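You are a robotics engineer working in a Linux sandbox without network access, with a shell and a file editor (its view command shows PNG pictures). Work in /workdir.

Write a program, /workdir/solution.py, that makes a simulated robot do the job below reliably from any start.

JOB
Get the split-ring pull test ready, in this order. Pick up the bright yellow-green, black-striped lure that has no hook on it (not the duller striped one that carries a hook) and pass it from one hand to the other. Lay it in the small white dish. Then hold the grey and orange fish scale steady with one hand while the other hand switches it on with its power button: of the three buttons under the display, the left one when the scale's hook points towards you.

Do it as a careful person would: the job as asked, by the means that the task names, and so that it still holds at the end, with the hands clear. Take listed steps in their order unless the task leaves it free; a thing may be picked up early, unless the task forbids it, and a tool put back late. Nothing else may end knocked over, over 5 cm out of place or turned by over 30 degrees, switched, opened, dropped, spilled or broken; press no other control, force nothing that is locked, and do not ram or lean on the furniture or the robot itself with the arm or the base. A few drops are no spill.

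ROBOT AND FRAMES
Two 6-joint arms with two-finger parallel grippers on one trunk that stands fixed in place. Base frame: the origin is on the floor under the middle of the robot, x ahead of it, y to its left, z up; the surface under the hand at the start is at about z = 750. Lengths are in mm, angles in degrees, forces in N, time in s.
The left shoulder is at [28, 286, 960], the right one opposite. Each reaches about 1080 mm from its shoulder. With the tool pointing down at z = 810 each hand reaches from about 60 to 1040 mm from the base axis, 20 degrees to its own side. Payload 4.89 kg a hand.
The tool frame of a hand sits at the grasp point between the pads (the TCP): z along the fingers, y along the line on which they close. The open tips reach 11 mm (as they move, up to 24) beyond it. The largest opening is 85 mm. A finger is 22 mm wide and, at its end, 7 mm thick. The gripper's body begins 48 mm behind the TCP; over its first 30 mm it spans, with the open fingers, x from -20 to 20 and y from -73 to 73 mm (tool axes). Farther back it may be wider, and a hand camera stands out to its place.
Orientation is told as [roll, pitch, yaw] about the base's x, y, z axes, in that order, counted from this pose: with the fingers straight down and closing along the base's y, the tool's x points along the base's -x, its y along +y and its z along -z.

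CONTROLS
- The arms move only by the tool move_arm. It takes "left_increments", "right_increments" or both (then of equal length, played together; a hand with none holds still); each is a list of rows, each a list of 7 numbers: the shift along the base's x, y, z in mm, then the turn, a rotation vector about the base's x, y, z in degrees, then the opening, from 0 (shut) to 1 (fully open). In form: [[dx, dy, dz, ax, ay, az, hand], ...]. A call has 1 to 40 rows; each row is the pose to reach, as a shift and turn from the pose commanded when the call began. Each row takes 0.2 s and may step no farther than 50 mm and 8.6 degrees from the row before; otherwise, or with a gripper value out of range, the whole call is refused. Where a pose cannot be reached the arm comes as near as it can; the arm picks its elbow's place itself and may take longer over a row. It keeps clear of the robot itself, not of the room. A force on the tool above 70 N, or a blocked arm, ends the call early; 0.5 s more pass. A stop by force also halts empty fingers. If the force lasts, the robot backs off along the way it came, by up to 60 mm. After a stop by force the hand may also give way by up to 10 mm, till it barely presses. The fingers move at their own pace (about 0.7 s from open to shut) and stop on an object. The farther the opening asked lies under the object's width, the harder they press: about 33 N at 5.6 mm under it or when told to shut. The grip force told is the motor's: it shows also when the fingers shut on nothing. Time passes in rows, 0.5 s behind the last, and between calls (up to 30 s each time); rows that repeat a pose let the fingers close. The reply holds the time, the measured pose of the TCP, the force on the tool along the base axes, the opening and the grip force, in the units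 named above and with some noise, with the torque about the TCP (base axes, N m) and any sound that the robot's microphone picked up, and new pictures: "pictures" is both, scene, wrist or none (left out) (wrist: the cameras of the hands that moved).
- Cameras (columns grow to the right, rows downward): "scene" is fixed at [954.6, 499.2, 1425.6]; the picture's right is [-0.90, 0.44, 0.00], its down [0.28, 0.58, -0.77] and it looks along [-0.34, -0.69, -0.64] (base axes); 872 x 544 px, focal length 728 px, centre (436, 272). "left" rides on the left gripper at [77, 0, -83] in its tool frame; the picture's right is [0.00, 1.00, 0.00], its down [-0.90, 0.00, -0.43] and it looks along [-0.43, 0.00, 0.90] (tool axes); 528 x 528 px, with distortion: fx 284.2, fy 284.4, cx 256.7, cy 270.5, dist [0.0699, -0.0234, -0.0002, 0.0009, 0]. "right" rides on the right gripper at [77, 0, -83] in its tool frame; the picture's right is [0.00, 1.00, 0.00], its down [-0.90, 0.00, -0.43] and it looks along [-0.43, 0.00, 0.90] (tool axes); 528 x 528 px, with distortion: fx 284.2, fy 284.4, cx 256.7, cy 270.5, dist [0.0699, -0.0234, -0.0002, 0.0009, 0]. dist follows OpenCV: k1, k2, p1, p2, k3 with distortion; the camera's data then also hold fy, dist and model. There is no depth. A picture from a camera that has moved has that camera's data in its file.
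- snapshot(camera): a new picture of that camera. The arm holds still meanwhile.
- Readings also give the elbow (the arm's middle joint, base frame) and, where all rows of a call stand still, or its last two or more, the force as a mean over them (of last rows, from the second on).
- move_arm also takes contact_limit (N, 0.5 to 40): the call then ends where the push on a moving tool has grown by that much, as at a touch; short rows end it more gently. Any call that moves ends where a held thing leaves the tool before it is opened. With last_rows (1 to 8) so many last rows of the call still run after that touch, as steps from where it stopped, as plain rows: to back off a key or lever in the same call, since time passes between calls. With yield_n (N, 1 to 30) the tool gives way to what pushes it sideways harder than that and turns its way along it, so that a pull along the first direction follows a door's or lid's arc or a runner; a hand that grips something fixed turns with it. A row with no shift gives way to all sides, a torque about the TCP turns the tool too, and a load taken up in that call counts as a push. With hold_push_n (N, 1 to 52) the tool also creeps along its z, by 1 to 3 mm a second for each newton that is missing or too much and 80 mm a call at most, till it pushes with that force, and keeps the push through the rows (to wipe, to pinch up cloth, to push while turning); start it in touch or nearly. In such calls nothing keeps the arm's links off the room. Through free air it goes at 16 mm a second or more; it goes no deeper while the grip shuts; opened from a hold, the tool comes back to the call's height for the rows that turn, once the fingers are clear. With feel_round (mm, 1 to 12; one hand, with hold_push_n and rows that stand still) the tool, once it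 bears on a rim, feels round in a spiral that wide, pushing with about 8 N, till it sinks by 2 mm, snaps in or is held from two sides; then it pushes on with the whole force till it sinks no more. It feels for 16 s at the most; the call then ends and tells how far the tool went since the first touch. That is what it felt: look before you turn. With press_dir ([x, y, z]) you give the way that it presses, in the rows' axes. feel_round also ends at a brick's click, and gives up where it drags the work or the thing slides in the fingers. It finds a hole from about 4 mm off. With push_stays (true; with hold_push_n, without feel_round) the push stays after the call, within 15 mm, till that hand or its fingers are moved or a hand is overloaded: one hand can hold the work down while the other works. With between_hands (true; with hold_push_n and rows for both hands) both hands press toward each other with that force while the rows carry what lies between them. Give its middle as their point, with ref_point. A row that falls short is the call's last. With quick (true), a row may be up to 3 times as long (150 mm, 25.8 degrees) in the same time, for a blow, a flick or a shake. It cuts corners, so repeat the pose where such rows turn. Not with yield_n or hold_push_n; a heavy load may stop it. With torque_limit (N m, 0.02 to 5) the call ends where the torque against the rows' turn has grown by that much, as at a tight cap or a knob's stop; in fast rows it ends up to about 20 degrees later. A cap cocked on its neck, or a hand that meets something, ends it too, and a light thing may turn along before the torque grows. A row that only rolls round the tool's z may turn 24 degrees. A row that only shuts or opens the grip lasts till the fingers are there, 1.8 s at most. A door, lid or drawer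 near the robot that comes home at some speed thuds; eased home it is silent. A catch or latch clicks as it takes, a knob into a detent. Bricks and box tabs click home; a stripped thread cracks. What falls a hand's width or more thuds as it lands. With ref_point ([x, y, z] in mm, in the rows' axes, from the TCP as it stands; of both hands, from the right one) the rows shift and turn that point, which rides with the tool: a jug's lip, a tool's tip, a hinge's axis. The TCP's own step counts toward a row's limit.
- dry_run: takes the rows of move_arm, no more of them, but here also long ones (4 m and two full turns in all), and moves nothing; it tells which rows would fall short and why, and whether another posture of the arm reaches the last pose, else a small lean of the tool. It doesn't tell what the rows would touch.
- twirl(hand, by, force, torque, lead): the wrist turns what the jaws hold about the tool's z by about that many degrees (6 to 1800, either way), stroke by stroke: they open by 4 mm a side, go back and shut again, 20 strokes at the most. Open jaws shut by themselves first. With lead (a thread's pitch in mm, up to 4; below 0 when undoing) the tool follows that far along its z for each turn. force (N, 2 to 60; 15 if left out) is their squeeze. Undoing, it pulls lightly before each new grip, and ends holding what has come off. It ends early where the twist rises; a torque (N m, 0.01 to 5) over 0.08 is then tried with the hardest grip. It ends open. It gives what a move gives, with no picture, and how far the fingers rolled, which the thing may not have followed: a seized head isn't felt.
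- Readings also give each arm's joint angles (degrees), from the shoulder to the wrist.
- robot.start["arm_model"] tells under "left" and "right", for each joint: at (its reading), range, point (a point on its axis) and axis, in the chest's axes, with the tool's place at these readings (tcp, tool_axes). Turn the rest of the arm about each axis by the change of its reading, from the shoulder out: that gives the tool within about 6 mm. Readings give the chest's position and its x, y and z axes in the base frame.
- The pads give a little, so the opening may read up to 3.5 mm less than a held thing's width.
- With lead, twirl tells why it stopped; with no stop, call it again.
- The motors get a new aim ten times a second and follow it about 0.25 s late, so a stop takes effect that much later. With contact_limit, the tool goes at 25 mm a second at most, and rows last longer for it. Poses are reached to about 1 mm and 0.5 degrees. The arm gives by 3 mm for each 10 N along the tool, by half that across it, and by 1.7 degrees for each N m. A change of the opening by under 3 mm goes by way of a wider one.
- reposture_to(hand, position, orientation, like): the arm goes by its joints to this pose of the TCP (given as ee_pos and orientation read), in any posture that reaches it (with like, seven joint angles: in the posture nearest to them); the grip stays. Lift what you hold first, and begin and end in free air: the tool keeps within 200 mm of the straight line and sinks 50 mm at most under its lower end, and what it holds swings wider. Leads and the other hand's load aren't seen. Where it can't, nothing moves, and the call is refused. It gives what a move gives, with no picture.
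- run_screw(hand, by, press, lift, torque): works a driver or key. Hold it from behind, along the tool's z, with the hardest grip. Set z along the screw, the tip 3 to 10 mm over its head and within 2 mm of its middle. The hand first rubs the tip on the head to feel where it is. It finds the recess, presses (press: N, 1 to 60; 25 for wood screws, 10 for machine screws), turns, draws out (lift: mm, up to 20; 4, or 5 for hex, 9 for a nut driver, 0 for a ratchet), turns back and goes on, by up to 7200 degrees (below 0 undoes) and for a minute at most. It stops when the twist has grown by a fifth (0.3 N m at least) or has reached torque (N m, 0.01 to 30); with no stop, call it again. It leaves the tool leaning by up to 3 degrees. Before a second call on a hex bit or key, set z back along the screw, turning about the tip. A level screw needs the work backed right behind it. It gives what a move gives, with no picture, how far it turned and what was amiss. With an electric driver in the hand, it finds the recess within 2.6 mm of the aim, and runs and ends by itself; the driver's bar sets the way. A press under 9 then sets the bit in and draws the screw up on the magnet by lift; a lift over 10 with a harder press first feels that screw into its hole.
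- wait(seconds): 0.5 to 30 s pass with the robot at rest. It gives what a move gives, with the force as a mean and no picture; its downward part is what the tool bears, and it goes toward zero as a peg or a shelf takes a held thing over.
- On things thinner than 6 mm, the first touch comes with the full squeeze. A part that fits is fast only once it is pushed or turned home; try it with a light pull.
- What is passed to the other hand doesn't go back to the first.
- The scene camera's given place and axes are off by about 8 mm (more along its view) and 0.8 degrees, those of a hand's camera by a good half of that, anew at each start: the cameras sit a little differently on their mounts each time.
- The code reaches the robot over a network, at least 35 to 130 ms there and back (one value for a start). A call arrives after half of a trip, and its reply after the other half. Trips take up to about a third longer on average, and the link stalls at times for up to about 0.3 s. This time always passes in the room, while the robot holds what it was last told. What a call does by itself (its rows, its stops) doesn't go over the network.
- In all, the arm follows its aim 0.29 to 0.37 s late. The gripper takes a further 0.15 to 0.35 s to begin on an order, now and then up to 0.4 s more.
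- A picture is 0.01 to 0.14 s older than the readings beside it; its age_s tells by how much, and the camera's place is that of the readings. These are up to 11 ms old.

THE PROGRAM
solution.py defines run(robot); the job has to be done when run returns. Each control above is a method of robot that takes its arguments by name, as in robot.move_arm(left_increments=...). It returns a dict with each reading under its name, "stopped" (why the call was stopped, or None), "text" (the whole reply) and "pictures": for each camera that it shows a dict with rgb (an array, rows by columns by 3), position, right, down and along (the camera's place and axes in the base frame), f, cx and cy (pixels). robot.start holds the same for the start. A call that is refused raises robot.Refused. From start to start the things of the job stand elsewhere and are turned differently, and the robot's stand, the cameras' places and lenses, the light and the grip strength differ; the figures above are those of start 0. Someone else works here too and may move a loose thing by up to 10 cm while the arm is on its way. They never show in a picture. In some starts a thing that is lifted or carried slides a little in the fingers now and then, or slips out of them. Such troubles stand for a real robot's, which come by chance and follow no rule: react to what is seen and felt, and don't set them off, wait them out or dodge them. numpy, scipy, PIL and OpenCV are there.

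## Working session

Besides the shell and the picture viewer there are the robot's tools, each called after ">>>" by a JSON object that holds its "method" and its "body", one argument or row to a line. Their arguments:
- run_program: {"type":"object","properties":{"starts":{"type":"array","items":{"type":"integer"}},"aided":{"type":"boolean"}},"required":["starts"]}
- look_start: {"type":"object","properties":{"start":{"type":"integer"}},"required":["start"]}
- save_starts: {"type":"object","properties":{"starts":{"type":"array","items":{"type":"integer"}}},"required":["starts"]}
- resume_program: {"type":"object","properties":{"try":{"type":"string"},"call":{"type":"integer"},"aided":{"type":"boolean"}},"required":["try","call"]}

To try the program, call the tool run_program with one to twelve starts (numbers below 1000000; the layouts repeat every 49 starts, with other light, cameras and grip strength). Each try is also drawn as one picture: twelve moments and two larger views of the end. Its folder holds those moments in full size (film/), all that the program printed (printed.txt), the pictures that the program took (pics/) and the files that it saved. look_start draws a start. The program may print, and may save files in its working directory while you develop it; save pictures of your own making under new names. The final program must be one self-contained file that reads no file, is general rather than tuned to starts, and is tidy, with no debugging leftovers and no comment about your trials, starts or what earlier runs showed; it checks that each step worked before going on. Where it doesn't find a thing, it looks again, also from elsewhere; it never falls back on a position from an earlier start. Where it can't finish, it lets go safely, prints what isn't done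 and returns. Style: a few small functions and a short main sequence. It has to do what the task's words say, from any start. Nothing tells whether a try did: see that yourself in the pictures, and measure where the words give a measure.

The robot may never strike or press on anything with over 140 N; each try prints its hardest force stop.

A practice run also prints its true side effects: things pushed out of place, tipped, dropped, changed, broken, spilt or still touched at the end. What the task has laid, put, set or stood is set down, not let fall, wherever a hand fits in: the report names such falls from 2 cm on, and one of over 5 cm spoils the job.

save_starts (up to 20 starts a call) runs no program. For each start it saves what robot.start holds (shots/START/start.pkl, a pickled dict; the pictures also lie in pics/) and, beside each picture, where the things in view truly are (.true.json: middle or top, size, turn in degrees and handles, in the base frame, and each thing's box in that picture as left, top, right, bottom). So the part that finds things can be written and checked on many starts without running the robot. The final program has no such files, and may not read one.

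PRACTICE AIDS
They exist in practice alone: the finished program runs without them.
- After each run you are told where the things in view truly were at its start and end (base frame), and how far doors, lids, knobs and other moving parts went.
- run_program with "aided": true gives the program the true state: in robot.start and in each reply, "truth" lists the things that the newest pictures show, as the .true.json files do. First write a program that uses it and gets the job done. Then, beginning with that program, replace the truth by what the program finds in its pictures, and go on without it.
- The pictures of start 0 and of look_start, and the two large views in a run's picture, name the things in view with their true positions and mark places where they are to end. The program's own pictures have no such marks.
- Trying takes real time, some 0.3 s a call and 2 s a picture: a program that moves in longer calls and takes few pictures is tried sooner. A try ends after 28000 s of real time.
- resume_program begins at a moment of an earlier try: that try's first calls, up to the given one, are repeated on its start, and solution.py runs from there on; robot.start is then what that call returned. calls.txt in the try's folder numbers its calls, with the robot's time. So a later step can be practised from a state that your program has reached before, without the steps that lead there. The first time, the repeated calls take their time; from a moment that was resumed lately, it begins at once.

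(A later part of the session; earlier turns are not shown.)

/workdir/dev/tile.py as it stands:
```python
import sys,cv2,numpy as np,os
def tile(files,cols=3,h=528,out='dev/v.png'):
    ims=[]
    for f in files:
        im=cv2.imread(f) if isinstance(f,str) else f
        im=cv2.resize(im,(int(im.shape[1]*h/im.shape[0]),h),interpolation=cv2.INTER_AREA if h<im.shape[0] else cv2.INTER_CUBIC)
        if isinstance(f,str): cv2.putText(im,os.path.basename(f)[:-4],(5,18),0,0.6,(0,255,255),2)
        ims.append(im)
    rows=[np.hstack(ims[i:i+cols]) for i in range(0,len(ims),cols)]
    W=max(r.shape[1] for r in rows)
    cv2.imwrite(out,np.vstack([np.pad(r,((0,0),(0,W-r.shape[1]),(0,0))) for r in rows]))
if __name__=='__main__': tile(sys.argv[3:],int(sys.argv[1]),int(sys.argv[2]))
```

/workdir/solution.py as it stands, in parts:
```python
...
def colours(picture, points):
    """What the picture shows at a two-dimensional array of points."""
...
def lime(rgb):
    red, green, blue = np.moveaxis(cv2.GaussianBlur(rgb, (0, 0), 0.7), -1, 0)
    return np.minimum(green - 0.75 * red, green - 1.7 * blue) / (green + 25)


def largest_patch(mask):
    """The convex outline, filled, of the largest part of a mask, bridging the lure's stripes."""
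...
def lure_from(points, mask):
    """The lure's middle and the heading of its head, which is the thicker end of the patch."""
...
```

```bash
cd /workdir; wc -l solution.py; sed -n 1,290p solution.py
```

```text
552 solution.py
"""Get the split-ring pull test ready.

The left hand picks up the hookless lure and passes it to the right, which lays it in the dish.
The right hand then holds the scale while the left presses its power button.
Lengths are in mm and angles in degrees; a pose is (place, axes), with the tool's axes as columns.
"""
from collections import namedtuple

import cv2
import numpy as np
from scipy.spatial.transform import Rotation

TABLE = 750.0
UP = np.array([0.0, 0.0, 1.0])
DOWN = np.diag([-1.0, 1.0, -1.0])
SIDE = {"left": 1, "right": -1}
OPEN = 85.0
READY = {"left": np.array([600.0, 350.0, 930.0]), "right": np.array([600.0, -420.0, 930.0])}
MEETING = np.array([670.0, -20.0, 900.0])
WORK_AREA = (np.array([780.0, -20.0, TABLE]), 480)

# A hand camera's nominal place and its right, down and along axes, in the tool frame.
MOUNT = np.array([77.0, 0.0, -83.0])
LENS = np.array([[0.0, 1.0, 0.0], [-0.9025, 0.0, -0.4306], [-0.4306, 0.0, 0.9025]])
# The outline of an open pad as that camera sees it: from, to, outward direction, number of samples.
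PAD_EDGES = [((10.2, 44, 9.5), (10.2, 48, 9.5), (0, 0, 1), 12),
             ((6, 42.5, 9.5), (-6, 42.5, 9.5), (0, -1, 0), 8),
             ((-10.2, 42.5, 5), (-10.2, 42.5, -17), (0, -1, 0), 12),
             ((10.2, 49.7, 7), (10.2, 49.7, 3), (0, 1, 0), 4)]

# The lure's middle is its belly eye. The hands grip on either side of it, where the body cannot roll.
LURE_NOSE, LURE_WIDTH, LURE_HALF_THICKNESS = 27.0, 19.0, 6.5
LURE_GRIP = {"left": -17.0, "right": 17.0}
DISH_RADIUS, DISH_RIM = 55.0, TABLE + 24
# The scale's frame has x pointing away from the hook and its origin in the middle of the face.
SCALE_FACE, SCALE_WIDTH = TABLE + 30.5, 72.0
SCALE_GRIP = np.array([-72.0, 0.0, -13.5])
DISPLAY = np.array([33.8, 0.0, 0.0])
POWER_BUTTON = np.array([-6.5, 17.5, 0.8])

Thing = namedtuple("Thing", "middle yaw")


class Setback(Exception):
    """A step did not go as it should."""


def require(condition, complaint):
    if not condition:
        raise Setback(complaint)


# Geometry

def turn(*vector):
    return Rotation.from_rotvec(vector, degrees=True).as_matrix()


def wrap(angle):
    return (angle + 180) % 360 - 180


def heading(vector):
    return np.degrees(np.arctan2(vector[1], vector[0]))


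def point_on(thing, offset):
    return thing.middle + turn(0, 0, thing.yaw) @ offset


def aim(yaw=0.0, tilt=0.0, roll=0.0):
    """Tool axes with the fingers tilted from straight down towards the heading yaw."""
    return turn(0, 0, yaw) @ turn(0, -tilt, 0) @ DOWN @ turn(0, 0, roll)


def tip(gap):
    """How far the fingertips reach beyond the TCP at this opening."""
    return np.sqrt(57.15 ** 2 - (gap / 2 - 6) ** 2) - 32.8


def posture(hand, place, axes):
    """The arm's spare reach, its heading and the roll of its wrist in this pose."""
    side = SIDE[hand]
    wrist = place - 242 * axes[:, 2] - [60, 420 * side, 960]
    bearing = heading(wrist) + side * np.degrees(np.arcsin(134 / np.hypot(*wrist[:2])))
    hinge = turn(0, 0, bearing)[:, 1]
    link = np.cross(axes[:, 2], hinge)
    link /= np.linalg.norm(link)
    return 817 - np.linalg.norm(wrist - 100 * link + 134 * side * hinge), bearing, heading(-link @ axes)


def coordinates(hand, place, axes):
    """Place, swing from the vertical and unwrapped yaw: lines in these keep the wrist off its stops."""
    across = np.cross(-UP, axes[:, 2])
    swing = across / max(np.linalg.norm(across), 1e-9) * np.degrees(np.arccos(np.clip(-axes[2, 2], -1, 1)))
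    yaw = heading((turn(*swing).T @ axes @ DOWN)[:, 0])
    _, bearing, roll = posture(hand, place, axes)
    return np.r_[place, swing, bearing + roll + wrap(yaw - bearing - roll)]


def from_above(hand, target, yaw):
    """The pose with the fingertips at the target, as upright and as near to this yaw as the arm allows."""
    for lean in range(0, 35, 3):
        _, bearing, roll = posture(hand, target, aim(yaw))
        axes = aim(bearing, lean, -np.clip(roll, -171, 171))
        place = target - tip(LURE_WIDTH) * axes[:, 2]
        if posture(hand, place + 60 * UP, axes)[0] > 8:
            return place, axes
    raise Setback(f"the place is out of the {hand} hand's reach")


def shifted(pose, shift):
    return pose[0] + shift, pose[1]


# Pictures

def placed(picture, position, axes):
    right, down, along = LENS @ axes.T
    return dict(picture, position=position, right=right, down=down, along=along)


def colours(picture, points):
    """What the picture shows at a two-dimensional array of points."""
    axes = np.c_[picture["right"], picture["down"], picture["along"]]
    x, y, z = np.moveaxis((points - picture["position"]) @ axes, -1, 0)
    x, y = np.clip([x, y] / np.maximum(z, 1e-3), -2, 2)
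    k1, k2, p1, p2, k3 = picture.get("dist", np.zeros(5))
    r = np.minimum(x * x + y * y, 2.5)
    gain = 1 + r * (k1 + r * (k2 + r * k3))
    x, y = x * gain + 2 * p1 * x * y + p2 * (r + 2 * x * x), y * gain + 2 * p2 * x * y + p1 * (r + 2 * y * y)
    column, row = picture["cx"] + picture["f"] * x, picture["cy"] + picture.get("fy", picture["f"]) * y
    return cv2.remap(np.float32(picture["rgb"]), np.float32(column), np.float32(row), cv2.INTER_LINEAR)


def grid(middle, length, width, step, axes=np.eye(3)):
    u, v = np.mgrid[-length:length + step / 2:step, -width:width + step / 2:step]
    return middle + np.dstack([u, v]) @ axes[:, :2].T


def find_mount(pictures):
    """Where a hand's camera truly sits, from the outline of the open pads against the wood."""
    edges = [(point * [1, side, 1], np.multiply(outward, [1, side, 1])) for side in (-1, 1)
             for start, end, outward, count in PAD_EDGES for point in np.linspace(start, end, count)]
    points, outward = np.moveaxis(np.array(edges), 1, 0)
    wood = np.mean([np.sqrt(np.float32(picture["rgb"])) @ [1, 0, -0.8] for picture in pictures], axis=0)
    view = placed(dict(pictures[0], rgb=cv2.GaussianBlur(wood, (0, 0), 1)), np.zeros(3), np.eye(3))
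    mount = MOUNT
    for span, step in ((15, 1.0), (3, 0.2)):
        mounts = mount + np.mgrid[-span:span:step, -span:span:step, -span:span:step].reshape(3, -1).T
        seen = points - mounts[:, None]
        contrast = colours(view, seen + 0.9 * outward) - colours(view, seen - 0.9 * outward)
        mount = mounts[np.clip(contrast, -1, 4).mean(1).argmax()]
    return mount


def find_dish(picture, near, span):
    """The best circle of the rim's size that is white inside and not outside."""
    points = grid(np.r_[near[:2], DISH_RIM], span + 60, span + 60, 2)
    rgb = cv2.GaussianBlur(colours(picture, points), (0, 0), 0.7)
    white = rgb.min(2) / (rgb.max(2) + 25)
    votes = []
    for angle in np.arange(0, 360, 7.5):
        inside, outside = (np.roll(white, np.int32(np.round(turn(0, 0, angle)[:2, 0] * radius / 2)), (0, 1))
                           for radius in (DISH_RADIUS - 5, DISH_RADIUS + 5))
        votes.append(np.clip((inside - outside) / 0.3, 0, 1))
    scores = cv2.GaussianBlur(np.mean(votes, axis=0), (0, 0), 1)
    return Thing(points.reshape(-1, 3)[scores.argmax()], 0.0) if scores.max() > 0.62 else None


def lime(rgb):
    red, green, blue = np.moveaxis(cv2.GaussianBlur(rgb, (0, 0), 0.7), -1, 0)
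    return np.minimum(green - 0.75 * red, green - 1.7 * blue) / (green + 25)


def largest_patch(mask):
    """The convex outline, filled, of the largest part of a mask, bridging the lure's stripes."""
    joined = cv2.morphologyEx(np.uint8(mask), cv2.MORPH_CLOSE, cv2.getStructuringElement(cv2.MORPH_ELLIPSE, (11, 11)))
    parts = cv2.findContours(joined, cv2.RETR_EXTERNAL, cv2.CHAIN_APPROX_SIMPLE)[0]
    parts = [part for part in parts if cv2.contourArea(part) > 50 and cv2.minEnclosingCircle(part)[1] < 50]
    if not parts:
        return None
    return cv2.fillConvexPoly(np.zeros_like(joined), cv2.convexHull(max(parts, key=cv2.contourArea)), 1) > 0


def lure_from(points, mask):
    """The lure's middle and the heading of its head, which is the thicker end of the patch."""
    patch = largest_patch(mask)
    if patch is None:
        return None
    centre = points[patch].mean(0)
    body = points[patch] - centre
    axis = np.linalg.svd(body, full_matrices=False)[2][0]
    axis = -axis if np.sum((body @ axis) ** 3) > 0 else axis
    return Thing(centre + ((body @ axis).max() - LURE_NOSE) * axis, heading(axis))


def find_lure_in_dish(picture, dish):
    """In the white dish any strong colour is the lure, which may lie with its orange belly up."""
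    points = grid(dish.middle - 5 * UP, DISH_RADIUS, DISH_RADIUS, 1)
    rgb = colours(picture, points)
    inside = np.linalg.norm(points - dish.middle, axis=2) < DISH_RADIUS - 8
    return lure_from(points, inside & (rgb[..., :2].max(2) > 1.8 * rgb[..., 2] + 12))


def find_lure(picture, near, span):
    """The bright lime lure; the hooked one is darker than the table around it."""
    dish = find_dish(picture, near, span)
    lure = dish and find_lure_in_dish(picture, dish)
    if lure:
        return lure
    points = grid(np.r_[near[:2], TABLE + LURE_HALF_THICKNESS], span, span, 1)
    rgb = colours(picture, points)
    bright = (lime(rgb) > 0.15) & (rgb[..., 1] > 0.8 * cv2.blur(rgb[..., 1], (61, 61)))
    return lure_from(points, (lime(rgb) > 0.05) & (cv2.blur(np.float32(bright), (31, 31)) > 0.01))


def find_held_nose(pictures, expected, axes):
    """Where the rays of both hand cameras to the held lure's nose meet, or None."""
    points = grid(expected, 70, 20, 1, axes)
    rays = []
    for picture in pictures:
        patch = largest_patch(lime(colours(picture, points)) > 0.08)
        if patch is None:
            return None
        rays.append(points[patch][-1] - picture["position"])
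    first, second = (picture["position"] for picture in pictures)
    return first + rays[0] * np.linalg.lstsq(np.c_[rays[0], -rays[1]], second - first, rcond=None)[0][0]


def detail(image, step):
    return np.float32(image - cv2.blur(image, (int(20 / step) + 1,) * 2))


def scale_face(step):
    """A drawing of the display in its bezel and of the three buttons, centred on the display."""
    points = grid(DISPLAY, 54, 28, step)

    def patch(middle, half_length, half_width):
        return np.clip(([half_length, half_width] - abs(points - middle)[..., :2]) / step + 0.5, 0, 1).prod(2)

    buttons = sum(patch(POWER_BUTTON * [1, column, 1], 6.5, 7) for column in (-1, 0, 1))
    return detail(4 * buttons + 4 * patch(DISPLAY, 16, 18.3) - patch(DISPLAY, 20, 22.3), step)[:int(80 / step)]


def match_face(picture, near, span, yaws, step):
    face, matches = scale_face(step), []
    for yaw in yaws:
        points = grid(np.r_[near[:2], SCALE_FACE], span + 54, span + 28, step, turn(0, 0, yaw))
        # A faint chequer keeps featureless areas from correlating.
        image = detail(np.sqrt(colours(picture, points)[..., 1] + 10), step) + np.indices(points.shape[:2]).sum(0) % 2
        _, score, _, (column, row) = cv2.minMaxLoc(cv2.matchTemplate(np.float32(image), face, cv2.TM_CCOEFF_NORMED))
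        matches.append((score, Thing(points[row + int(54 / step), column + int(28 / step)], wrap(yaw))))
    return max(matches, key=lambda match: match[0])


def find_scale(picture, near, span):
    _, display = match_face(picture, near, span, range(0, 360, 6), 2)
    score, display = match_face(picture, display.middle, 6, display.yaw + np.arange(-6, 6.1, 0.5), 0.5)
    return Thing(point_on(display, -DISPLAY), display.yaw) if score > 0.48 else None


def display_is_on(picture, scale):
    """Whether dark figures show in both lines of the display."""
    lines = [colours(picture, grid(point_on(scale, DISPLAY + [offset, 0, 0]), 4, 14, 0.5, turn(0, 0, scale.yaw)))
             for offset in (-8, 8)]
    return all(np.percentile(line[..., 1], 10) < 0.75 * np.percentile(line[..., 1], 90) for line in lines)


# The robot

class Rig:
    """The robot with its latest readings, the openings it was asked for and its cameras' true mounts."""

    def __init__(self, robot):
        self.robot, self.readings = robot, robot.start
        self.overview = robot.start["pictures"]["scene"]
        self.opening = dict.fromkeys(SIDE, OPEN)
        self.mount = dict.fromkeys(SIDE, MOUNT)

    def pose(self, hand):
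        turned = Rotation.from_euler("xyz", self.readings[f"{hand}_orientation"], degrees=True)
        return np.array(self.readings[f"{hand}_ee_pos"], float), turned.as_matrix() @ DOWN

    def gap(self, hand):
        return self.readings[f"{hand}_finger_gap"]

    def holds_lure(self, hand):
        return self.opening[hand] == 0 and 8 < self.gap(hand) < 30
```

```bash
cd /workdir; sed -n 290,700p solution.py; ls . dev runs
```

```text
    def send(self, rows, pictures="none", **options):
        increments = {f"{hand}_increments": [[*map(float, row), self.opening[hand] / OPEN] for row in rows[hand]]
                      for hand in rows}
        self.readings = self.robot.move_arm(**increments, pictures=pictures, **options)
        return self.readings["stopped"]

    def rows_to(self, hand, way):
        place, axes = self.pose(hand)
        turns = Rotation.from_matrix([turn(*point[3:6]) @ aim(point[6]) @ axes.T for point in way])
        return np.c_[way[:, :3] - place, turns.as_rotvec(degrees=True)]

    def travel(self, goals, step=40, **options):
        """Move hands together to their poses; returns why they stopped early, if they did."""
        starts = {hand: coordinates(hand, *self.pose(hand)) for hand in goals}
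        changes = {hand: coordinates(hand, *goals[hand]) - starts[hand] for hand in goals}
        count = 1 + int(max(max(np.linalg.norm(change[:3]) / step, (np.linalg.norm(change[3:6]) + abs(change[6])) / 8)
                            for change in changes.values()))
        for shares in np.array_split(np.arange(1, count + 1) / count, (count - 1) // 40 + 1):
            rows = {hand: self.rows_to(hand, starts[hand] + np.outer(shares, changes[hand])) for hand in goals}
            if self.send(rows, **options):
                break
        return self.readings["stopped"]

    def move(self, goals, **options):
        """Travel through what should be free air, and check the arrival."""
        stopped = self.travel(goals, **options)
        require(not stopped, stopped)
        for hand, (place, _) in goals.items():
            require(np.linalg.norm(self.pose(hand)[0] - place) < 6, f"the {hand} hand fell short")

    def shift(self, hand, shift, **options):
        return self.travel({hand: shifted(self.pose(hand), shift)}, **options)

    def grip(self, hand, opening):
        self.opening[hand] = opening
        self.send({hand: np.zeros((4, 6))})

    def look(self, hand):
        self.send({hand: np.zeros((1, 6))}, pictures="wrist")
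        place, axes = self.pose(hand)
        return placed(self.readings["pictures"][hand], place + axes @ self.mount[hand], axes)


def calibrate(rig):
    rig.move({hand: (READY[hand], aim()) for hand in SIDE})
    for hand in SIDE:
        rig.mount[hand] = find_mount([rig.robot.start["pictures"][hand], rig.look(hand)])


def withdraw(rig):
    """Back both hands out along their fingers, park them and take a new overview."""
    rig.travel({hand: shifted(rig.pose(hand), -60 * rig.pose(hand)[1][:, 2]) for hand in SIDE})
    rig.travel({hand: (READY[hand], aim()) for hand in SIDE})
    rig.overview = rig.robot.snapshot(camera="scene")["pictures"]["scene"]


def search(rig, hand, find, name):
    """Find a thing roughly in the overview, or else by passing the hand's camera over the table."""
    thing = find(rig.overview, *WORK_AREA)
    for x, y in ((580, 330), (580, 130), (580, -60), (750, -60), (750, 130), (750, 330)):
        if not thing:
            rig.move({hand: (np.array([x, SIDE[hand] * y, TABLE + 230]), aim())})
            thing = find(rig.look(hand), *WORK_AREA)
    require(thing, f"the {name} is nowhere to be seen")
    return thing


def agree(thing, other, distance=3, angle=5):
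    return other and np.linalg.norm(thing.middle - other.middle) < distance and abs(wrap(thing.yaw - other.yaw)) < angle


def home_in(rig, hand, find, thing, goals_for, **options):
    """Move to the poses that a thing calls for and look again, until it is seen where it was taken to be."""
    for _ in range(5):
        rig.move(goals_for(thing), **options)
        picture = rig.look(hand)
        believed, thing = thing, find(picture, thing.middle, 150)
        require(thing, f"the {hand} camera does not show what it came for")
        if agree(believed, thing):
            return thing, picture
    raise Setback(f"the {hand} camera's views do not agree")


# The lure

def pick_up(rig, hand):
    def grip_pose(lure):
        return from_above(hand, point_on(lure, [LURE_GRIP[hand], 0, -LURE_HALF_THICKNESS]), lure.yaw + 180)

    rig.opening[hand] = opening = 42
    lure = search(rig, hand, find_lure, "lure")
    lure, _ = home_in(rig, hand, find_lure, lure, lambda lure: {hand: shifted(grip_pose(lure), 65 * UP)})
    pose = grip_pose(lure)
    rig.move({hand: shifted(pose, 8 * UP)}, contact_limit=5)
    rig.shift(hand, -14 * UP, step=2, contact_limit=3)
    # The fingertips advance as they close.
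    rig.shift(hand, (tip(LURE_WIDTH) - tip(opening) + 1) * UP)
    require(agree(lure, find_lure(rig.look(hand), lure.middle, 100), 6, 15), "the lure is not between the fingers")
    rig.grip(hand, 0)
    rig.shift(hand, 50 * UP)
    require(rig.holds_lure(hand), "the lure did not come up")


def put_down(rig, hand, target):
    """Lower the held lure until it touches what lies under the target."""
    pose = from_above(hand, target, 0)
    rig.move({hand: shifted(pose, 45 * UP)}, contact_limit=4)
    rig.travel({hand: pose}, step=2, contact_limit=2.5)


def release(rig, hand):
    rig.shift(hand, 1.5 * UP)
    rig.grip(hand, rig.gap(hand) + 16)
    rig.shift(hand, 75 * UP)


def let_go(rig):
    """Set the lure down on the table if a hand still holds it."""
    for hand in filter(rig.holds_lure, SIDE):
        rig.move({hand: (np.r_[MEETING[0], SIDE[hand] * 180, TABLE + 110], aim())})
        rig.shift(hand, -90 * UP, step=3, contact_limit=2.5)
        release(rig, hand)


def pass_lure(rig):
    """The hands meet tip to tip, the left holding the lure's tail half and the right taking its head."""
    let_go(rig)
    pick_up(rig, "left")
    giver = aim(-65, 80, -90)
    taker = giver @ np.diag([1.0, -1.0, -1.0])
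    headward, forward = giver[:, 0], giver[:, 2]
    rig.opening["right"] = 50
    rig.move({"left": (MEETING - (tip(LURE_WIDTH) - 5) * forward, giver),
              "right": (MEETING + 35 * headward + 80 * forward, taker)})
    nose = find_held_nose([rig.look(hand) for hand in SIDE], MEETING, giver)
    require(rig.holds_lure("left") and nose is not None, "the lure is not seen in the left hand")
    out, _, ahead = (nose - MEETING) @ giver
    require(28 < out < 62 and abs(ahead) < 25, "the lure has slid too far in the left hand")
    share = 1 - (LURE_NOSE - LURE_GRIP["right"]) / np.hypot(out, ahead)
    place = MEETING + max(share * out, 26) * headward + (share * ahead + tip(LURE_WIDTH) - 12) * forward
    rig.move({"right": (place + 40 * forward, taker)})
    rig.move({"right": (place, taker)}, contact_limit=5)
    rig.grip("right", 0)
    require(rig.holds_lure("right"), "the right hand closed on nothing")
    rig.grip("left", 50)
    require(rig.holds_lure("right"), "the lure fell as the left hand opened")
    rig.shift("left", -100 * forward)


def lies_in_dish(rig, dish):
    """Look down into the dish and tell whether the lure lies well inside it."""
    def goals(dish):
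        return {"right": from_above("right", dish.middle + [30, 0, 70], 0)}

    dish, picture = home_in(rig, "right", find_dish, dish, goals)
    return agree(dish, find_lure_in_dish(picture, dish), 25, 181)


def lay_in_dish(rig):
    def target(dish):
        return np.r_[dish.middle[:2] - [LURE_GRIP["right"] - 2, 0], TABLE + 2]

    rig.move({"left": (READY["left"], aim())})
    if not rig.holds_lure("right"):
        pick_up(rig, "right")
    dish = search(rig, "right", find_dish, "dish")
    dish, _ = home_in(rig, "right", find_dish, dish,
                      lambda dish: {"right": from_above("right", target(dish) + 85 * UP, 0)})
    put_down(rig, "right", target(dish))
    require(agree(dish, find_dish(rig.look("right"), dish.middle, 100), 10), "the dish is not under the hand")
    require(rig.holds_lure("right"), "the lure slipped out on the way down")
    release(rig, "right")
    require(lies_in_dish(rig, dish), "the lure is not in the dish")


# The scale

def hold_pose(scale, back=0):
    axes = aim(scale.yaw, 35)
    return point_on(scale, SCALE_GRIP + back * np.array([-0.6, 0, 1])) - (tip(SCALE_WIDTH) - 5) * axes[:, 2], axes


def press_pose(scale, slant, back=0):
    """The shut left fingers come in from the side, with their lowest corner on the power button."""
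    axes = aim(scale.yaw - slant, 50, 157)
    corner = min((axes @ [x, y, tip(0)] for x in (-11, 11) for y in (-5.2, 5.2)), key=lambda corner: corner[2])
    return point_on(scale, POWER_BUTTON + back * np.array([-0.15, 1, 1])) - corner, axes


def plan_press(scale):
    """The least pull on the scale, then the widest angle between the hands, that brings the button in reach."""
    for pull in range(0, 150, 5):
        drawn = Thing(point_on(scale, [-pull, 0, 0]), scale.yaw)
        for slant in range(80, 61, -2):
            stands = [posture("left", *press_pose(drawn, slant, back)) for back in (0, 70)]
            if all(spare > 10 and abs(roll) < 172 for spare, _, roll in stands):
                return drawn, slant
    raise Setback("the power button is out of reach")


def press_power(rig, scale, slant):
    for _ in range(3):
        scale, picture = home_in(rig, "left", find_scale, scale,
                                 lambda scale: {"left": press_pose(scale, slant, 45)}, contact_limit=8)
        if display_is_on(picture, scale):
            return
        require(abs(rig.gap("right") - SCALE_WIDTH) < 5, "the right hand has lost the scale")
        rig.move({"left": shifted(press_pose(scale, slant), 10 * UP)}, contact_limit=5)
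        rig.shift("left", -18 * UP, step=1, contact_limit=4)
        rig.shift("left", 14 * UP)
    raise Setback("the display stays blank")


def switch_on_scale(rig):
    def goals(scale):
        return {"left": press_pose(*plan_press(scale), 70), "right": hold_pose(scale, 70)}

    rig.opening.update(left=0, right=OPEN)
    scale, _ = home_in(rig, "left", find_scale, search(rig, "right", find_scale, "scale"), goals)
    drawn, slant = plan_press(scale)
    rig.move({"right": hold_pose(scale)}, contact_limit=6)
    require(agree(scale, find_scale(rig.look("left"), scale.middle, 100), 6), "the scale is not between the fingers")
    rig.grip("right", 0)
    try:
        require(abs(rig.gap("right") - SCALE_WIDTH) < 5, "the right hand has no hold on the scale")
        rig.shift("right", drawn.middle - scale.middle, step=6, contact_limit=10)
        press_power(rig, drawn, slant)
    finally:
        rig.travel({"left": press_pose(drawn, slant, 70)})
        rig.travel({"right": hold_pose(scale)}, step=6, contact_limit=10)
        rig.grip("right", OPEN)
        rig.travel({"right": hold_pose(scale, 70)})


def check_dish(rig):
    withdraw(rig)
    if not lies_in_dish(rig, search(rig, "right", find_dish, "dish")):
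        lay_in_dish(rig)


# The job

def persist(rig, step, tries=5):
    """Run a step, starting it afresh after each setback; tells whether it got done."""
    for _ in range(tries):
        try:
            step(rig)
            return True
        except (Setback, rig.robot.Refused) as setback:
            print(f"{step.__name__}: {setback}")
            withdraw(rig)
    return False


def run(robot):
    rig = Rig(robot)
    steps = [calibrate, pass_lure, lay_in_dish, switch_on_scale, check_dish]
    while steps and persist(rig, steps[0]):
        steps.pop(0)
    persist(rig, let_go)
    withdraw(rig)
    print("Not done: " + ", ".join(step.__name__.replace("_", " ") for step in steps) if steps else "Done.")
.:
dev
pics
runs
shots
solution.py
start0

dev:
a1.py
a2.py
a3.py
a4.py
a5.py
b1.py
b2.py
b3.py
b4.py
b5.py
b6.py
b7.py
b8.py
b9.py
body2.py
c1.py
c2.py
c3.py
c4.py
c5.py
c6.py
c7.py
cal.pkl
face.npy
geo.py
kin.py
lib0.py
lib1.py
lib2.py
logs.py
m0.png
m1.png
m2.png
m3.png
mont.py
mounts.pkl
search.py
search2.py
search3.py
see.py
summ.py
tile.py
v.png
v1.png
vis.py

runs:
004_start0
005_start0
006_start0
007_start0
008_start0
009_start1
009_start17
009_start2
009_start21
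009_start26
009_start28
009_start32
009_start37
009_start4
009_start44
009_start47
009_start7
```

```bash
cd /workdir; cp solution.py dev/sol_v1.py; python3 - <<'E'
s=open('solution.py').read()
old=s[s.index('def largest_patch(mask):'):s.index('def lure_from(')]
new='''def largest_patch(mask, core):
    """The filled outline of the part of a mask with most core points, bridging the lure's stripes."""
    joined = cv2.morphologyEx(np.uint8(mask), cv2.MORPH_CLOSE, cv2.getStructuringElement(cv2.MORPH_ELLIPSE, (11, 11)))
    patches = [cv2.fillConvexPoly(np.zeros_like(joined), cv2.convexHull(part), 1) > 0
               for part in cv2.findContours(joined, cv2.RETR_EXTERNAL, cv2.CHAIN_APPROX_SIMPLE)[0]
               if cv2.contourArea(part) > 50 and cv2.minEnclosingCircle(part)[1] < 50]
    patch = max(patches, key=lambda patch: core[patch].sum(), default=None)
    return patch if patches and core[patch].sum() >= 12 else None


'''
s=s.replace(old,new)
s=s.replace('''def lure_from(points, mask):''','''def lure_from(points, mask, core):''').replace("patch = largest_patch(mask)\n","patch = largest_patch(mask, core)\n")
s=s.replace('''    return lure_from(points, inside & (rgb[..., :2].max(2) > 1.8 * rgb[..., 2] + 12))''','''    return lure_from(points, inside & (rgb[..., :2].max(2) > 1.8 * rgb[..., 2] + 12), inside)''')
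s=s.replace('''    bright = (lime(rgb) > 0.15) & (rgb[..., 1] > 0.8 * cv2.blur(rgb[..., 1], (61, 61)))
    return lure_from(points, (lime(rgb) > 0.05) & (cv2.blur(np.float32(bright), (31, 31)) > 0.01))''','''    bright = rgb[..., 1] > 0.8 * cv2.blur(rgb[..., 1], (61, 61))
    return lure_from(points, lime(rgb) > 0.05, bright & (lime(rgb) > 0.21))''')
s=s.replace('''        patch = largest_patch(lime(colours(picture, points)) > 0.08)
''','''        green = lime(colours(picture, points)) > 0.08
        patch = largest_patch(green, green)
''')
open('solution.py','w').write(s)
E
cat dev/c4.py; cat dev/logs.py; cat dev/kin.py; ls shots | head -60 | tr '\n' ' '
```

```text
import sys; sys.path.insert(0,'dev'); sys.path.insert(0,'.')
from logs import *
from solution import *
import kin,time
np.set_printoptions(precision=1,suppress=True,linewidth=220)
E1={}
def add(k,*v): E1.setdefault(k,[]).append(np.hstack(v))
def rel(t,T,off): 
    F=turn(0,0,T['yaw']+off); return np.r_[((t.middle-T['centre'])@F)[:2],wrap(t.yaw-T['yaw']-off)]
for s,L in logs('009*'):
    d=pickle.load(open(f'shots/{s}/start.pkl','rb')); M={h:find_mount([d['pictures'][h]]) for h in SIDE}; T={}
    for r in L:
        T.update({t['name']:t for t in r.get('truth') or []}); V={}; tag=r['tag']
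        for h in SIDE:
            if h not in r.get('pictures',{}): continue
            R=Rotation.from_euler('xyz',r[h+'_orientation'],degrees=True).as_matrix()@DOWN
            V[h]=v=placed(r['pictures'][h],r['pictures'][h]['position']+R@(M[h]-MOUNT),R)
            if h=='left' and tag in('scalelook','held','pressed'):
                S=T['fish scale']; t=find_scale(v,np.array(S['centre'])+[30,-20,0],150); add(tag,rel(t,S,90),display_is_on(v,t))
            if h=='right' and tag in('overdish','lowdish','laid'):
                D=T['trinket dish']; t=find_dish(v,np.array(D['centre'])+[31,-20,0],150); add(tag,(t.middle-D['centre'])[:2])
            if (h=='left' and tag in('over850','over800','around') or h=='right' and tag=='laid') and s!=7:
                U=T['lime lure']; t=find_lure(v,np.array(U['centre']),150)
                if t: add('lure'+tag,rel(t,U,180))
                else: print('none',s,tag)
            if tag in('scalelook','end','holdnear','held'):
                t=find_lure(v,*WORK_AREA)
                if t and np.linalg.norm(t.middle-T['lime lure']['centre'])>30: print('false lure',s,tag,h,t)
        if tag=='present' and s!=7: VL=V['left']
        if tag in('present','near') and s!=7:
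            G=aim(-65,80,-90); Mt=np.array([660,-20,900.]); n=find_held_nose([VL,V['right']],Mt,G)
            if n is None: print('no nose',s,tag)
            else: add('nose'+tag,(n-T['lime lure']['centre'])@G)
for s,T in enumerate(kin.layouts()):
    P=pickle.load(open(f'shots/{s}/start.pkl','rb'))['pictures']; p=P['scene']
    for nm,f,off in(('lime lure',find_lure,180),('trinket dish',find_dish,0),('fish scale',find_scale,90)):
        t0=time.time(); t=f(p,*WORK_AREA)
        if t: e=rel(t,T[nm],off); add('scene '+nm,e,abs(e[2])>90,time.time()-t0)
        else: print('scene miss',s,nm)
    for h in SIDE:
        t=find_lure(P[h],*WORK_AREA)
        if t and np.linalg.norm(t.middle-T['lime lure']['centre'])>40: print('false lure at start',s,h,t,T['lime lure']['centre'])
for k,a in E1.items():
    a=np.array(a); print(k,len(a),'mean',a.mean(0),'sd',a.std(0),'min',a.min(0),'max',a.max(0))
import pickle,glob,numpy as np,cv2,sys
sys.path.insert(0,'dev')
from tile import tile
def logs(pat):
    for f in sorted(glob.glob(f'runs/{pat}/log.pkl')):
        s=int(f.split('start')[1].split('/')[0]); yield s,pickle.load(open(f,'rb'))
def show(pat,want,cols,h,starts=None,crop=None):
    ims=[]
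    for s,L in logs(pat):
        if starts and s not in starts: continue
        for tag,cam in want:
            rs=[r for r in L if r.get('tag')==tag and cam in r.get('pictures',{})]
            im=rs[-1]['pictures'][cam]['rgb'][:,:,::-1].copy() if rs else np.zeros((528,528,3),np.uint8)
            if crop: im=im[crop[0]:crop[1],crop[2]:crop[3]].copy()
            cv2.putText(im,f'{s} {tag} {cam[0]}',(4,16),0,.5,(255,255,0),1); ims.append(im)
    tile(ims,cols,h)
import numpy as np,pickle,json
from scipy.spatial.transform import Rotation as Rot
DOWN=np.diag([-1.,1,-1])
def rot(axis,deg):
    a=np.array(axis,float); return Rot.from_rotvec(a/np.linalg.norm(a)*np.radians(deg)).as_matrix()
def aim(yaw=0,tilt=0,roll=0):
    return rot([0,0,1],yaw)@rot([0,1,0],-tilt)@DOWN@rot([0,0,1],roll)
SIDE={'left':1,'right':-1}
def arm(h,p,R):
    s=SIDE[h]; base=np.array([60,420*s,960.]); W=p-242*R[:,2]; d=W-base
    psi=np.arctan2(d[1],d[0])+s*np.arcsin(134/np.hypot(d[0],d[1]))
    lift=np.array([-np.sin(psi),np.cos(psi),0]); n=np.cross(R[:,2],lift); sing=np.linalg.norm(n); n/=sing
    w2=W-100*n; w1=w2+s*127*lift
    e=w1+s*7*lift-base; dist=np.linalg.norm(e)
    q7=-s*np.degrees(np.arctan2(n@R[:,1],-n@R[:,0]))
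    a=(425**2-392**2+dist**2)/(2*dist); hh=np.sqrt(max(425**2-a*a,0)); eh=e/dist; up=np.cross(eh,lift)
    elbow=base+a*eh+hh*up
    return dict(spare=817-dist,q7=q7,psi=np.degrees(psi),sing=np.degrees(np.arcsin(min(sing,1))),W=W,w2=w2,w1=w1,n=n,lift=lift,elbow=elbow)
def tipz(g): return 24-13*(g/85)**2.4
def spheres(h,p,R,g):
    S=[]; t=tipz(g)
    def line(a,b,r,n):
        for f in np.linspace(0,1,n): S.append([*(np.array(a)*(1-f)+np.array(b)*f),r])
    ky=62+11*g/85; kz=-63+0*g
    for sg in (-1,1):
        for x in (-7,0,7):
            line([x,sg*(g/2+3.5),t-4],[x,sg*(g/2+3.5),t-10],4.5,2)
        for x in (-5,5): line([x,sg*(g/2+6),t-11],[x,sg*(g/2+8),t-42],7,5)
        for x in (-7,7): line([x,sg*(g/2+22),t-45],[x,sg*(ky-7),kz-12*g/85],8,5)
        for x in (-12,12): line([x,sg*(g/2+10),t-48],[x,sg*14,-72],8,5)
    for y in(-22,0,22): S.append([0,y,-70,22])
    line([0,0,-105],[0,0,-265],40,9)
    for y in(-12,12):
        for z in(-98,-117): S.append([-48,y,z,15])
    S.append([83,0,-97,18]); line([40,0,-125],[70,0,-108],7,3)
    S=np.array(S); S[:,:3]=S[:,:3]@R.T+p
    k=arm(h,p,R); A=[]
    def cap(a,b,r,n):
        for f in np.linspace(0,1,n): A.append([*(a*(1-f)+b*f),r])
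    cap(k['W'],k['w2']-25*k['n'],43,5); cap(k['w2'],k['w1']+SIDE[h]*25*k['lift'],43,5); cap(k['w1'],k['elbow'],42,10)
    return np.vstack([S,A]),k
def clear(A,B):
    return (np.linalg.norm(A[:,None,:3]-B[None,:,:3],axis=2)-A[:,None,3]-B[None,:,3]).min()
def layouts():
    out=[]
    for s in range(49):
        T={}
        for c in ['scene','left','right']:
            for t in json.load(open(f'shots/{s}/pics/000_{c}.true.json'))['things']: T[t['name']]=t
        out.append(T)
    return out
if __name__=='__main__':
    d=pickle.load(open('shots/0/start.pkl','rb')); P=np.array(d['arm_model']['left']['point'])
    print(np.linalg.norm(P[3]-P[1]), np.linalg.norm(P[4]-P[3]), np.sqrt(np.linalg.norm(P[3]-P[1])**2-131**2))
    for r in pickle.load(open('runs/004_start0/log.pkl','rb')):
        for h in SIDE:
            R=Rot.from_euler('xyz',r[h+'_orientation'],degrees=True).as_matrix()@DOWN
            k=arm(h,np.array(r[h+'_ee_pos']),R); print(h,r[h+'_joint angles'],round(k['psi'],1),round(k['q7'],1),round(k['spare'],1),np.round(k['elbow']),r[h+'_elbow'])
0 1 10 11 12 13 14 15 16 17 18 19 2 20 21 22 23 24 25 26 27 28 29 3 30 31 32 33 34 35 36 37 38 39 4 40 41 42 43 44 45 46 47 48 5 6 7 8 9 
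```

>>> {"method": "run_program", "body": {
  "starts": [0,7,21]
}}

```text
start 0: the program ran to its end; ended at 129 s after 63 calls; force stops 0; side effects: none; picture: runs/010_start0/film.png
truly, at the start (base frame, mm): lime lure middle [603.0, 8.0, 756.0], turned -169.0 degrees; trinket dish middle [554.0, -232.0, 762.0], turned 150.0 degrees; fish scale middle [955.0, 15.0, 764.0], turned -91.0 degrees; scale power button middle [949.0, 33.0, 780.0], slid to -0.0 (shut 0.0, open 2.0); scale hook middle [831.0, 17.0, 757.0], turned to -0.1 degrees (shut -100.0, open 100.0); load stem middle [868.0, 16.0, 764.0], slid to -0.0 (shut -1.0, open 6.0); treble hook middle [908.0, 196.0, 757.0], turned 175.0 degrees; treble hook middle [900.0, 246.0, 757.0], turned 170.0 degrees; battery lid catch middle [886.0, 1.0, 778.0], turned to -0.0 degrees (shut 0.0, open 30.0); battery lid middle [900.0, 16.0, 778.0], turned to -0.0 degrees (shut 0.0, open 120.0); shad lure middle [934.0, 231.0, 757.0], turned -99.0 degrees; scale zero button middle [948.0, 15.0, 780.0], slid to -0.0 (shut 0.0, open 2.0); scale unit button middle [948.0, -2.0, 780.0], slid to -0.0 (shut 0.0, open 2.0); small link pack middle [967.0, 166.0, 754.0], turned -77.0 degrees
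truly, at the end (base frame, mm): lime lure middle [554.0, -233.0, 768.0], turned 2.0 degrees; trinket dish middle [553.0, -232.0, 762.0], turned 150.0 degrees; fish scale middle [956.0, 15.0, 764.0], turned -91.0 degrees; scale power button middle [949.0, 33.0, 780.0], slid to -0.0 (shut 0.0, open 2.0); scale hook middle [831.0, 17.0, 757.0], turned to -0.1 degrees (shut -100.0, open 100.0)
truly, parts that move: scale power button slides from 0 (shut) to 2 (open) mm: -0 at the start, -0 to 1.5 on the way, -0 at the end; scale hook turns from -100 (shut) to 100 (open) degrees: -0.1 at the start, -0.4 to -0.1 on the way, -0.1 at the end; load stem slides from -1 (shut) to 6 (open) mm: -0 at the start, -0 to -0 on the way, -0 at the end; battery lid catch turns from 0 (shut) to 30 (open) degrees: -0 at the start, -0 to -0 on the way, -0 at the end; battery lid turns from 0 (shut) to 120 (open) degrees: -0 at the start, -0 to -0 on the way, -0 at the end; scale zero button slides from 0 (shut) to 2 (open) mm: -0 at the start, -0 to -0 on the way, -0 at the end; scale unit button slides from 0 (shut) to 2 (open) mm: -0 at the start, -0 to -0 on the way, -0 at the end; scroll wheel turns from 0 (shut) to 360 (open) degrees: 0 at the start, 0 to 0 on the way, 0 at the end
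Done.

start 7: the program ran to its end; ended at 131 s after 63 calls; force stops 0; side effects: none; picture: runs/010_start7/film.png
truly, at the start (base frame, mm): lime lure middle [571.0, -4.0, 756.0], turned 149.0 degrees; trinket dish middle [738.0, -86.0, 762.0], turned -13.0 degrees; fish scale middle [946.0, -25.0, 764.0], turned -90.0 degrees; scale power button middle [940.0, -8.0, 780.0], slid to -0.0 (shut 0.0, open 2.0); scale hook middle [822.0, -25.0, 757.0], turned to -0.1 degrees (shut -100.0, open 100.0); treble hook middle [900.0, 146.0, 757.0], turned 170.0 degrees
truly, at the end (base frame, mm): lime lure middle [735.0, -89.0, 768.0], turned -1.0 degrees; trinket dish middle [735.0, -88.0, 762.0], turned -12.0 degrees; fish scale middle [947.0, -26.0, 764.0], turned -91.0 degrees; scale power button middle [940.0, -9.0, 780.0], slid to -0.0 (shut 0.0, open 2.0); charging cord middle [910.0, 465.0, 755.0]; treble hook middle [900.0, 146.0, 757.0], turned 170.0 degrees; laptop charger middle [575.0, 740.0, 800.0], turned -90.0 degrees; earphone lead middle [992.0, 326.0, 751.0]; earbud middle [985.0, 437.0, 756.0], turned 125.0 degrees; shad lure middle [934.0, 131.0, 757.0], turned -99.0 degrees; left earbud cord middle [1006.0, 379.0, 753.0]
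truly, parts that move: scale power button slides from 0 (shut) to 2 (open) mm: -0 at the start, -0 to 1.5 on the way, -0 at the end; scale hook turns from -100 (shut) to 100 (open) degrees: -0.1 at the start, -0.1 to 3.1 on the way, 1.1 at the end; battery lid turns from 0 (shut) to 120 (open) degrees: -0 at the start, -0 to -0 on the way, -0 at the end; scale zero button slides from 0 (shut) to 2 (open) mm: -0 at the start, -0 to -0 on the way, -0 at the end; scale unit button slides from 0 (shut) to 2 (open) mm: -0 at the start, -0 to -0 on the way, -0 at the end; link pack lid turns from 0 (shut) to 170 (open) degrees: -0 at the start, -0 to -0 on the way, -0 at the end; scroll wheel turns from 0 (shut) to 360 (open) degrees: 0 at the start, 0 to 0 on the way, 0 at the end; scale ring turns from -100 (shut) to 100 (open) degrees: 15.1 at the start, 15.1 to 16 on the way, 15.1 at the end
Done.

start 21: the program ran to its end; ended at 133 s after 63 calls; force stops 0; side effects: none; picture: runs/010_start21/film.png
truly, at the start (base frame, mm): lime lure middle [795.0, 260.0, 756.0], turned -128.0 degrees; trinket dish middle [767.0, -63.0, 762.0], turned -84.0 degrees; fish scale middle [1005.0, -85.0, 764.0], turned -91.0 degrees; scale power button middle [999.0, -67.0, 780.0], slid to -0.0 (shut 0.0, open 2.0); scale hook middle [881.0, -83.0, 757.0], turned to -0.1 degrees (shut -100.0, open 100.0); battery lid catch middle [936.0, -99.0, 778.0], turned to -0.0 degrees (shut 0.0, open 30.0); scale ring middle [907.0, -84.0, 764.0], turned to 15.1 degrees (shut -100.0, open 100.0); load stem middle [918.0, -84.0, 764.0], slid to -0.0 (shut -1.0, open 6.0); battery lid middle [950.0, -84.0, 778.0], turned to -0.0 degrees (shut 0.0, open 120.0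); mouse pad middle [1059.0, -244.0, 751.0], turned -90.0 degrees; scale unit button middle [998.0, -102.0, 780.0], slid to -0.0 (shut 0.0, open 2.0); computer mouse middle [1078.0, -223.0, 771.0], turned -80.0 degrees; scale zero button middle [998.0, -85.0, 780.0], slid to -0.0 (shut 0.0, open 2.0)
truly, at the end (base frame, mm): lime lure middle [768.0, -62.0, 768.0], turned 4.0 degrees; trinket dish middle [766.0, -63.0, 762.0], turned -84.0 degrees; fish scale middle [1005.0, -84.0, 764.0], turned -91.0 degrees; scale power button middle [998.0, -67.0, 780.0], slid to -0.0 (shut 0.0, open 2.0); charging cord middle [960.0, 465.0, 755.0]; treble hook middle [950.0, 146.0, 757.0], turned 170.0 degrees
truly, parts that move: scale power button slides from 0 (shut) to 2 (open) mm: -0 at the start, -0 to 1.5 on the way, -0 at the end; scale hook turns from -100 (shut) to 100 (open) degrees: -0.1 at the start, -0.6 to 1 on the way, 1 at the end; battery lid catch turns from 0 (shut) to 30 (open) degrees: -0 at the start, -0 to -0 on the way, -0 at the end; scale ring turns from -100 (shut) to 100 (open) degrees: 15.1 at the start, 15 to 15.6 on the way, 15.1 at the end; load stem slides from -1 (shut) to 6 (open) mm: -0 at the start, -0 to -0 on the way, 0 at the end; battery lid turns from 0 (shut) to 120 (open) degrees: -0 at the start, -0 to -0 on the way, -0 at the end; scale unit button slides from 0 (shut) to 2 (open) mm: -0 at the start, -0 to -0 on the way, -0 at the end; scale zero button slides from 0 (shut) to 2 (open) mm: -0 at the start, -0 to -0 on the way, -0 at the end
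Done.
```

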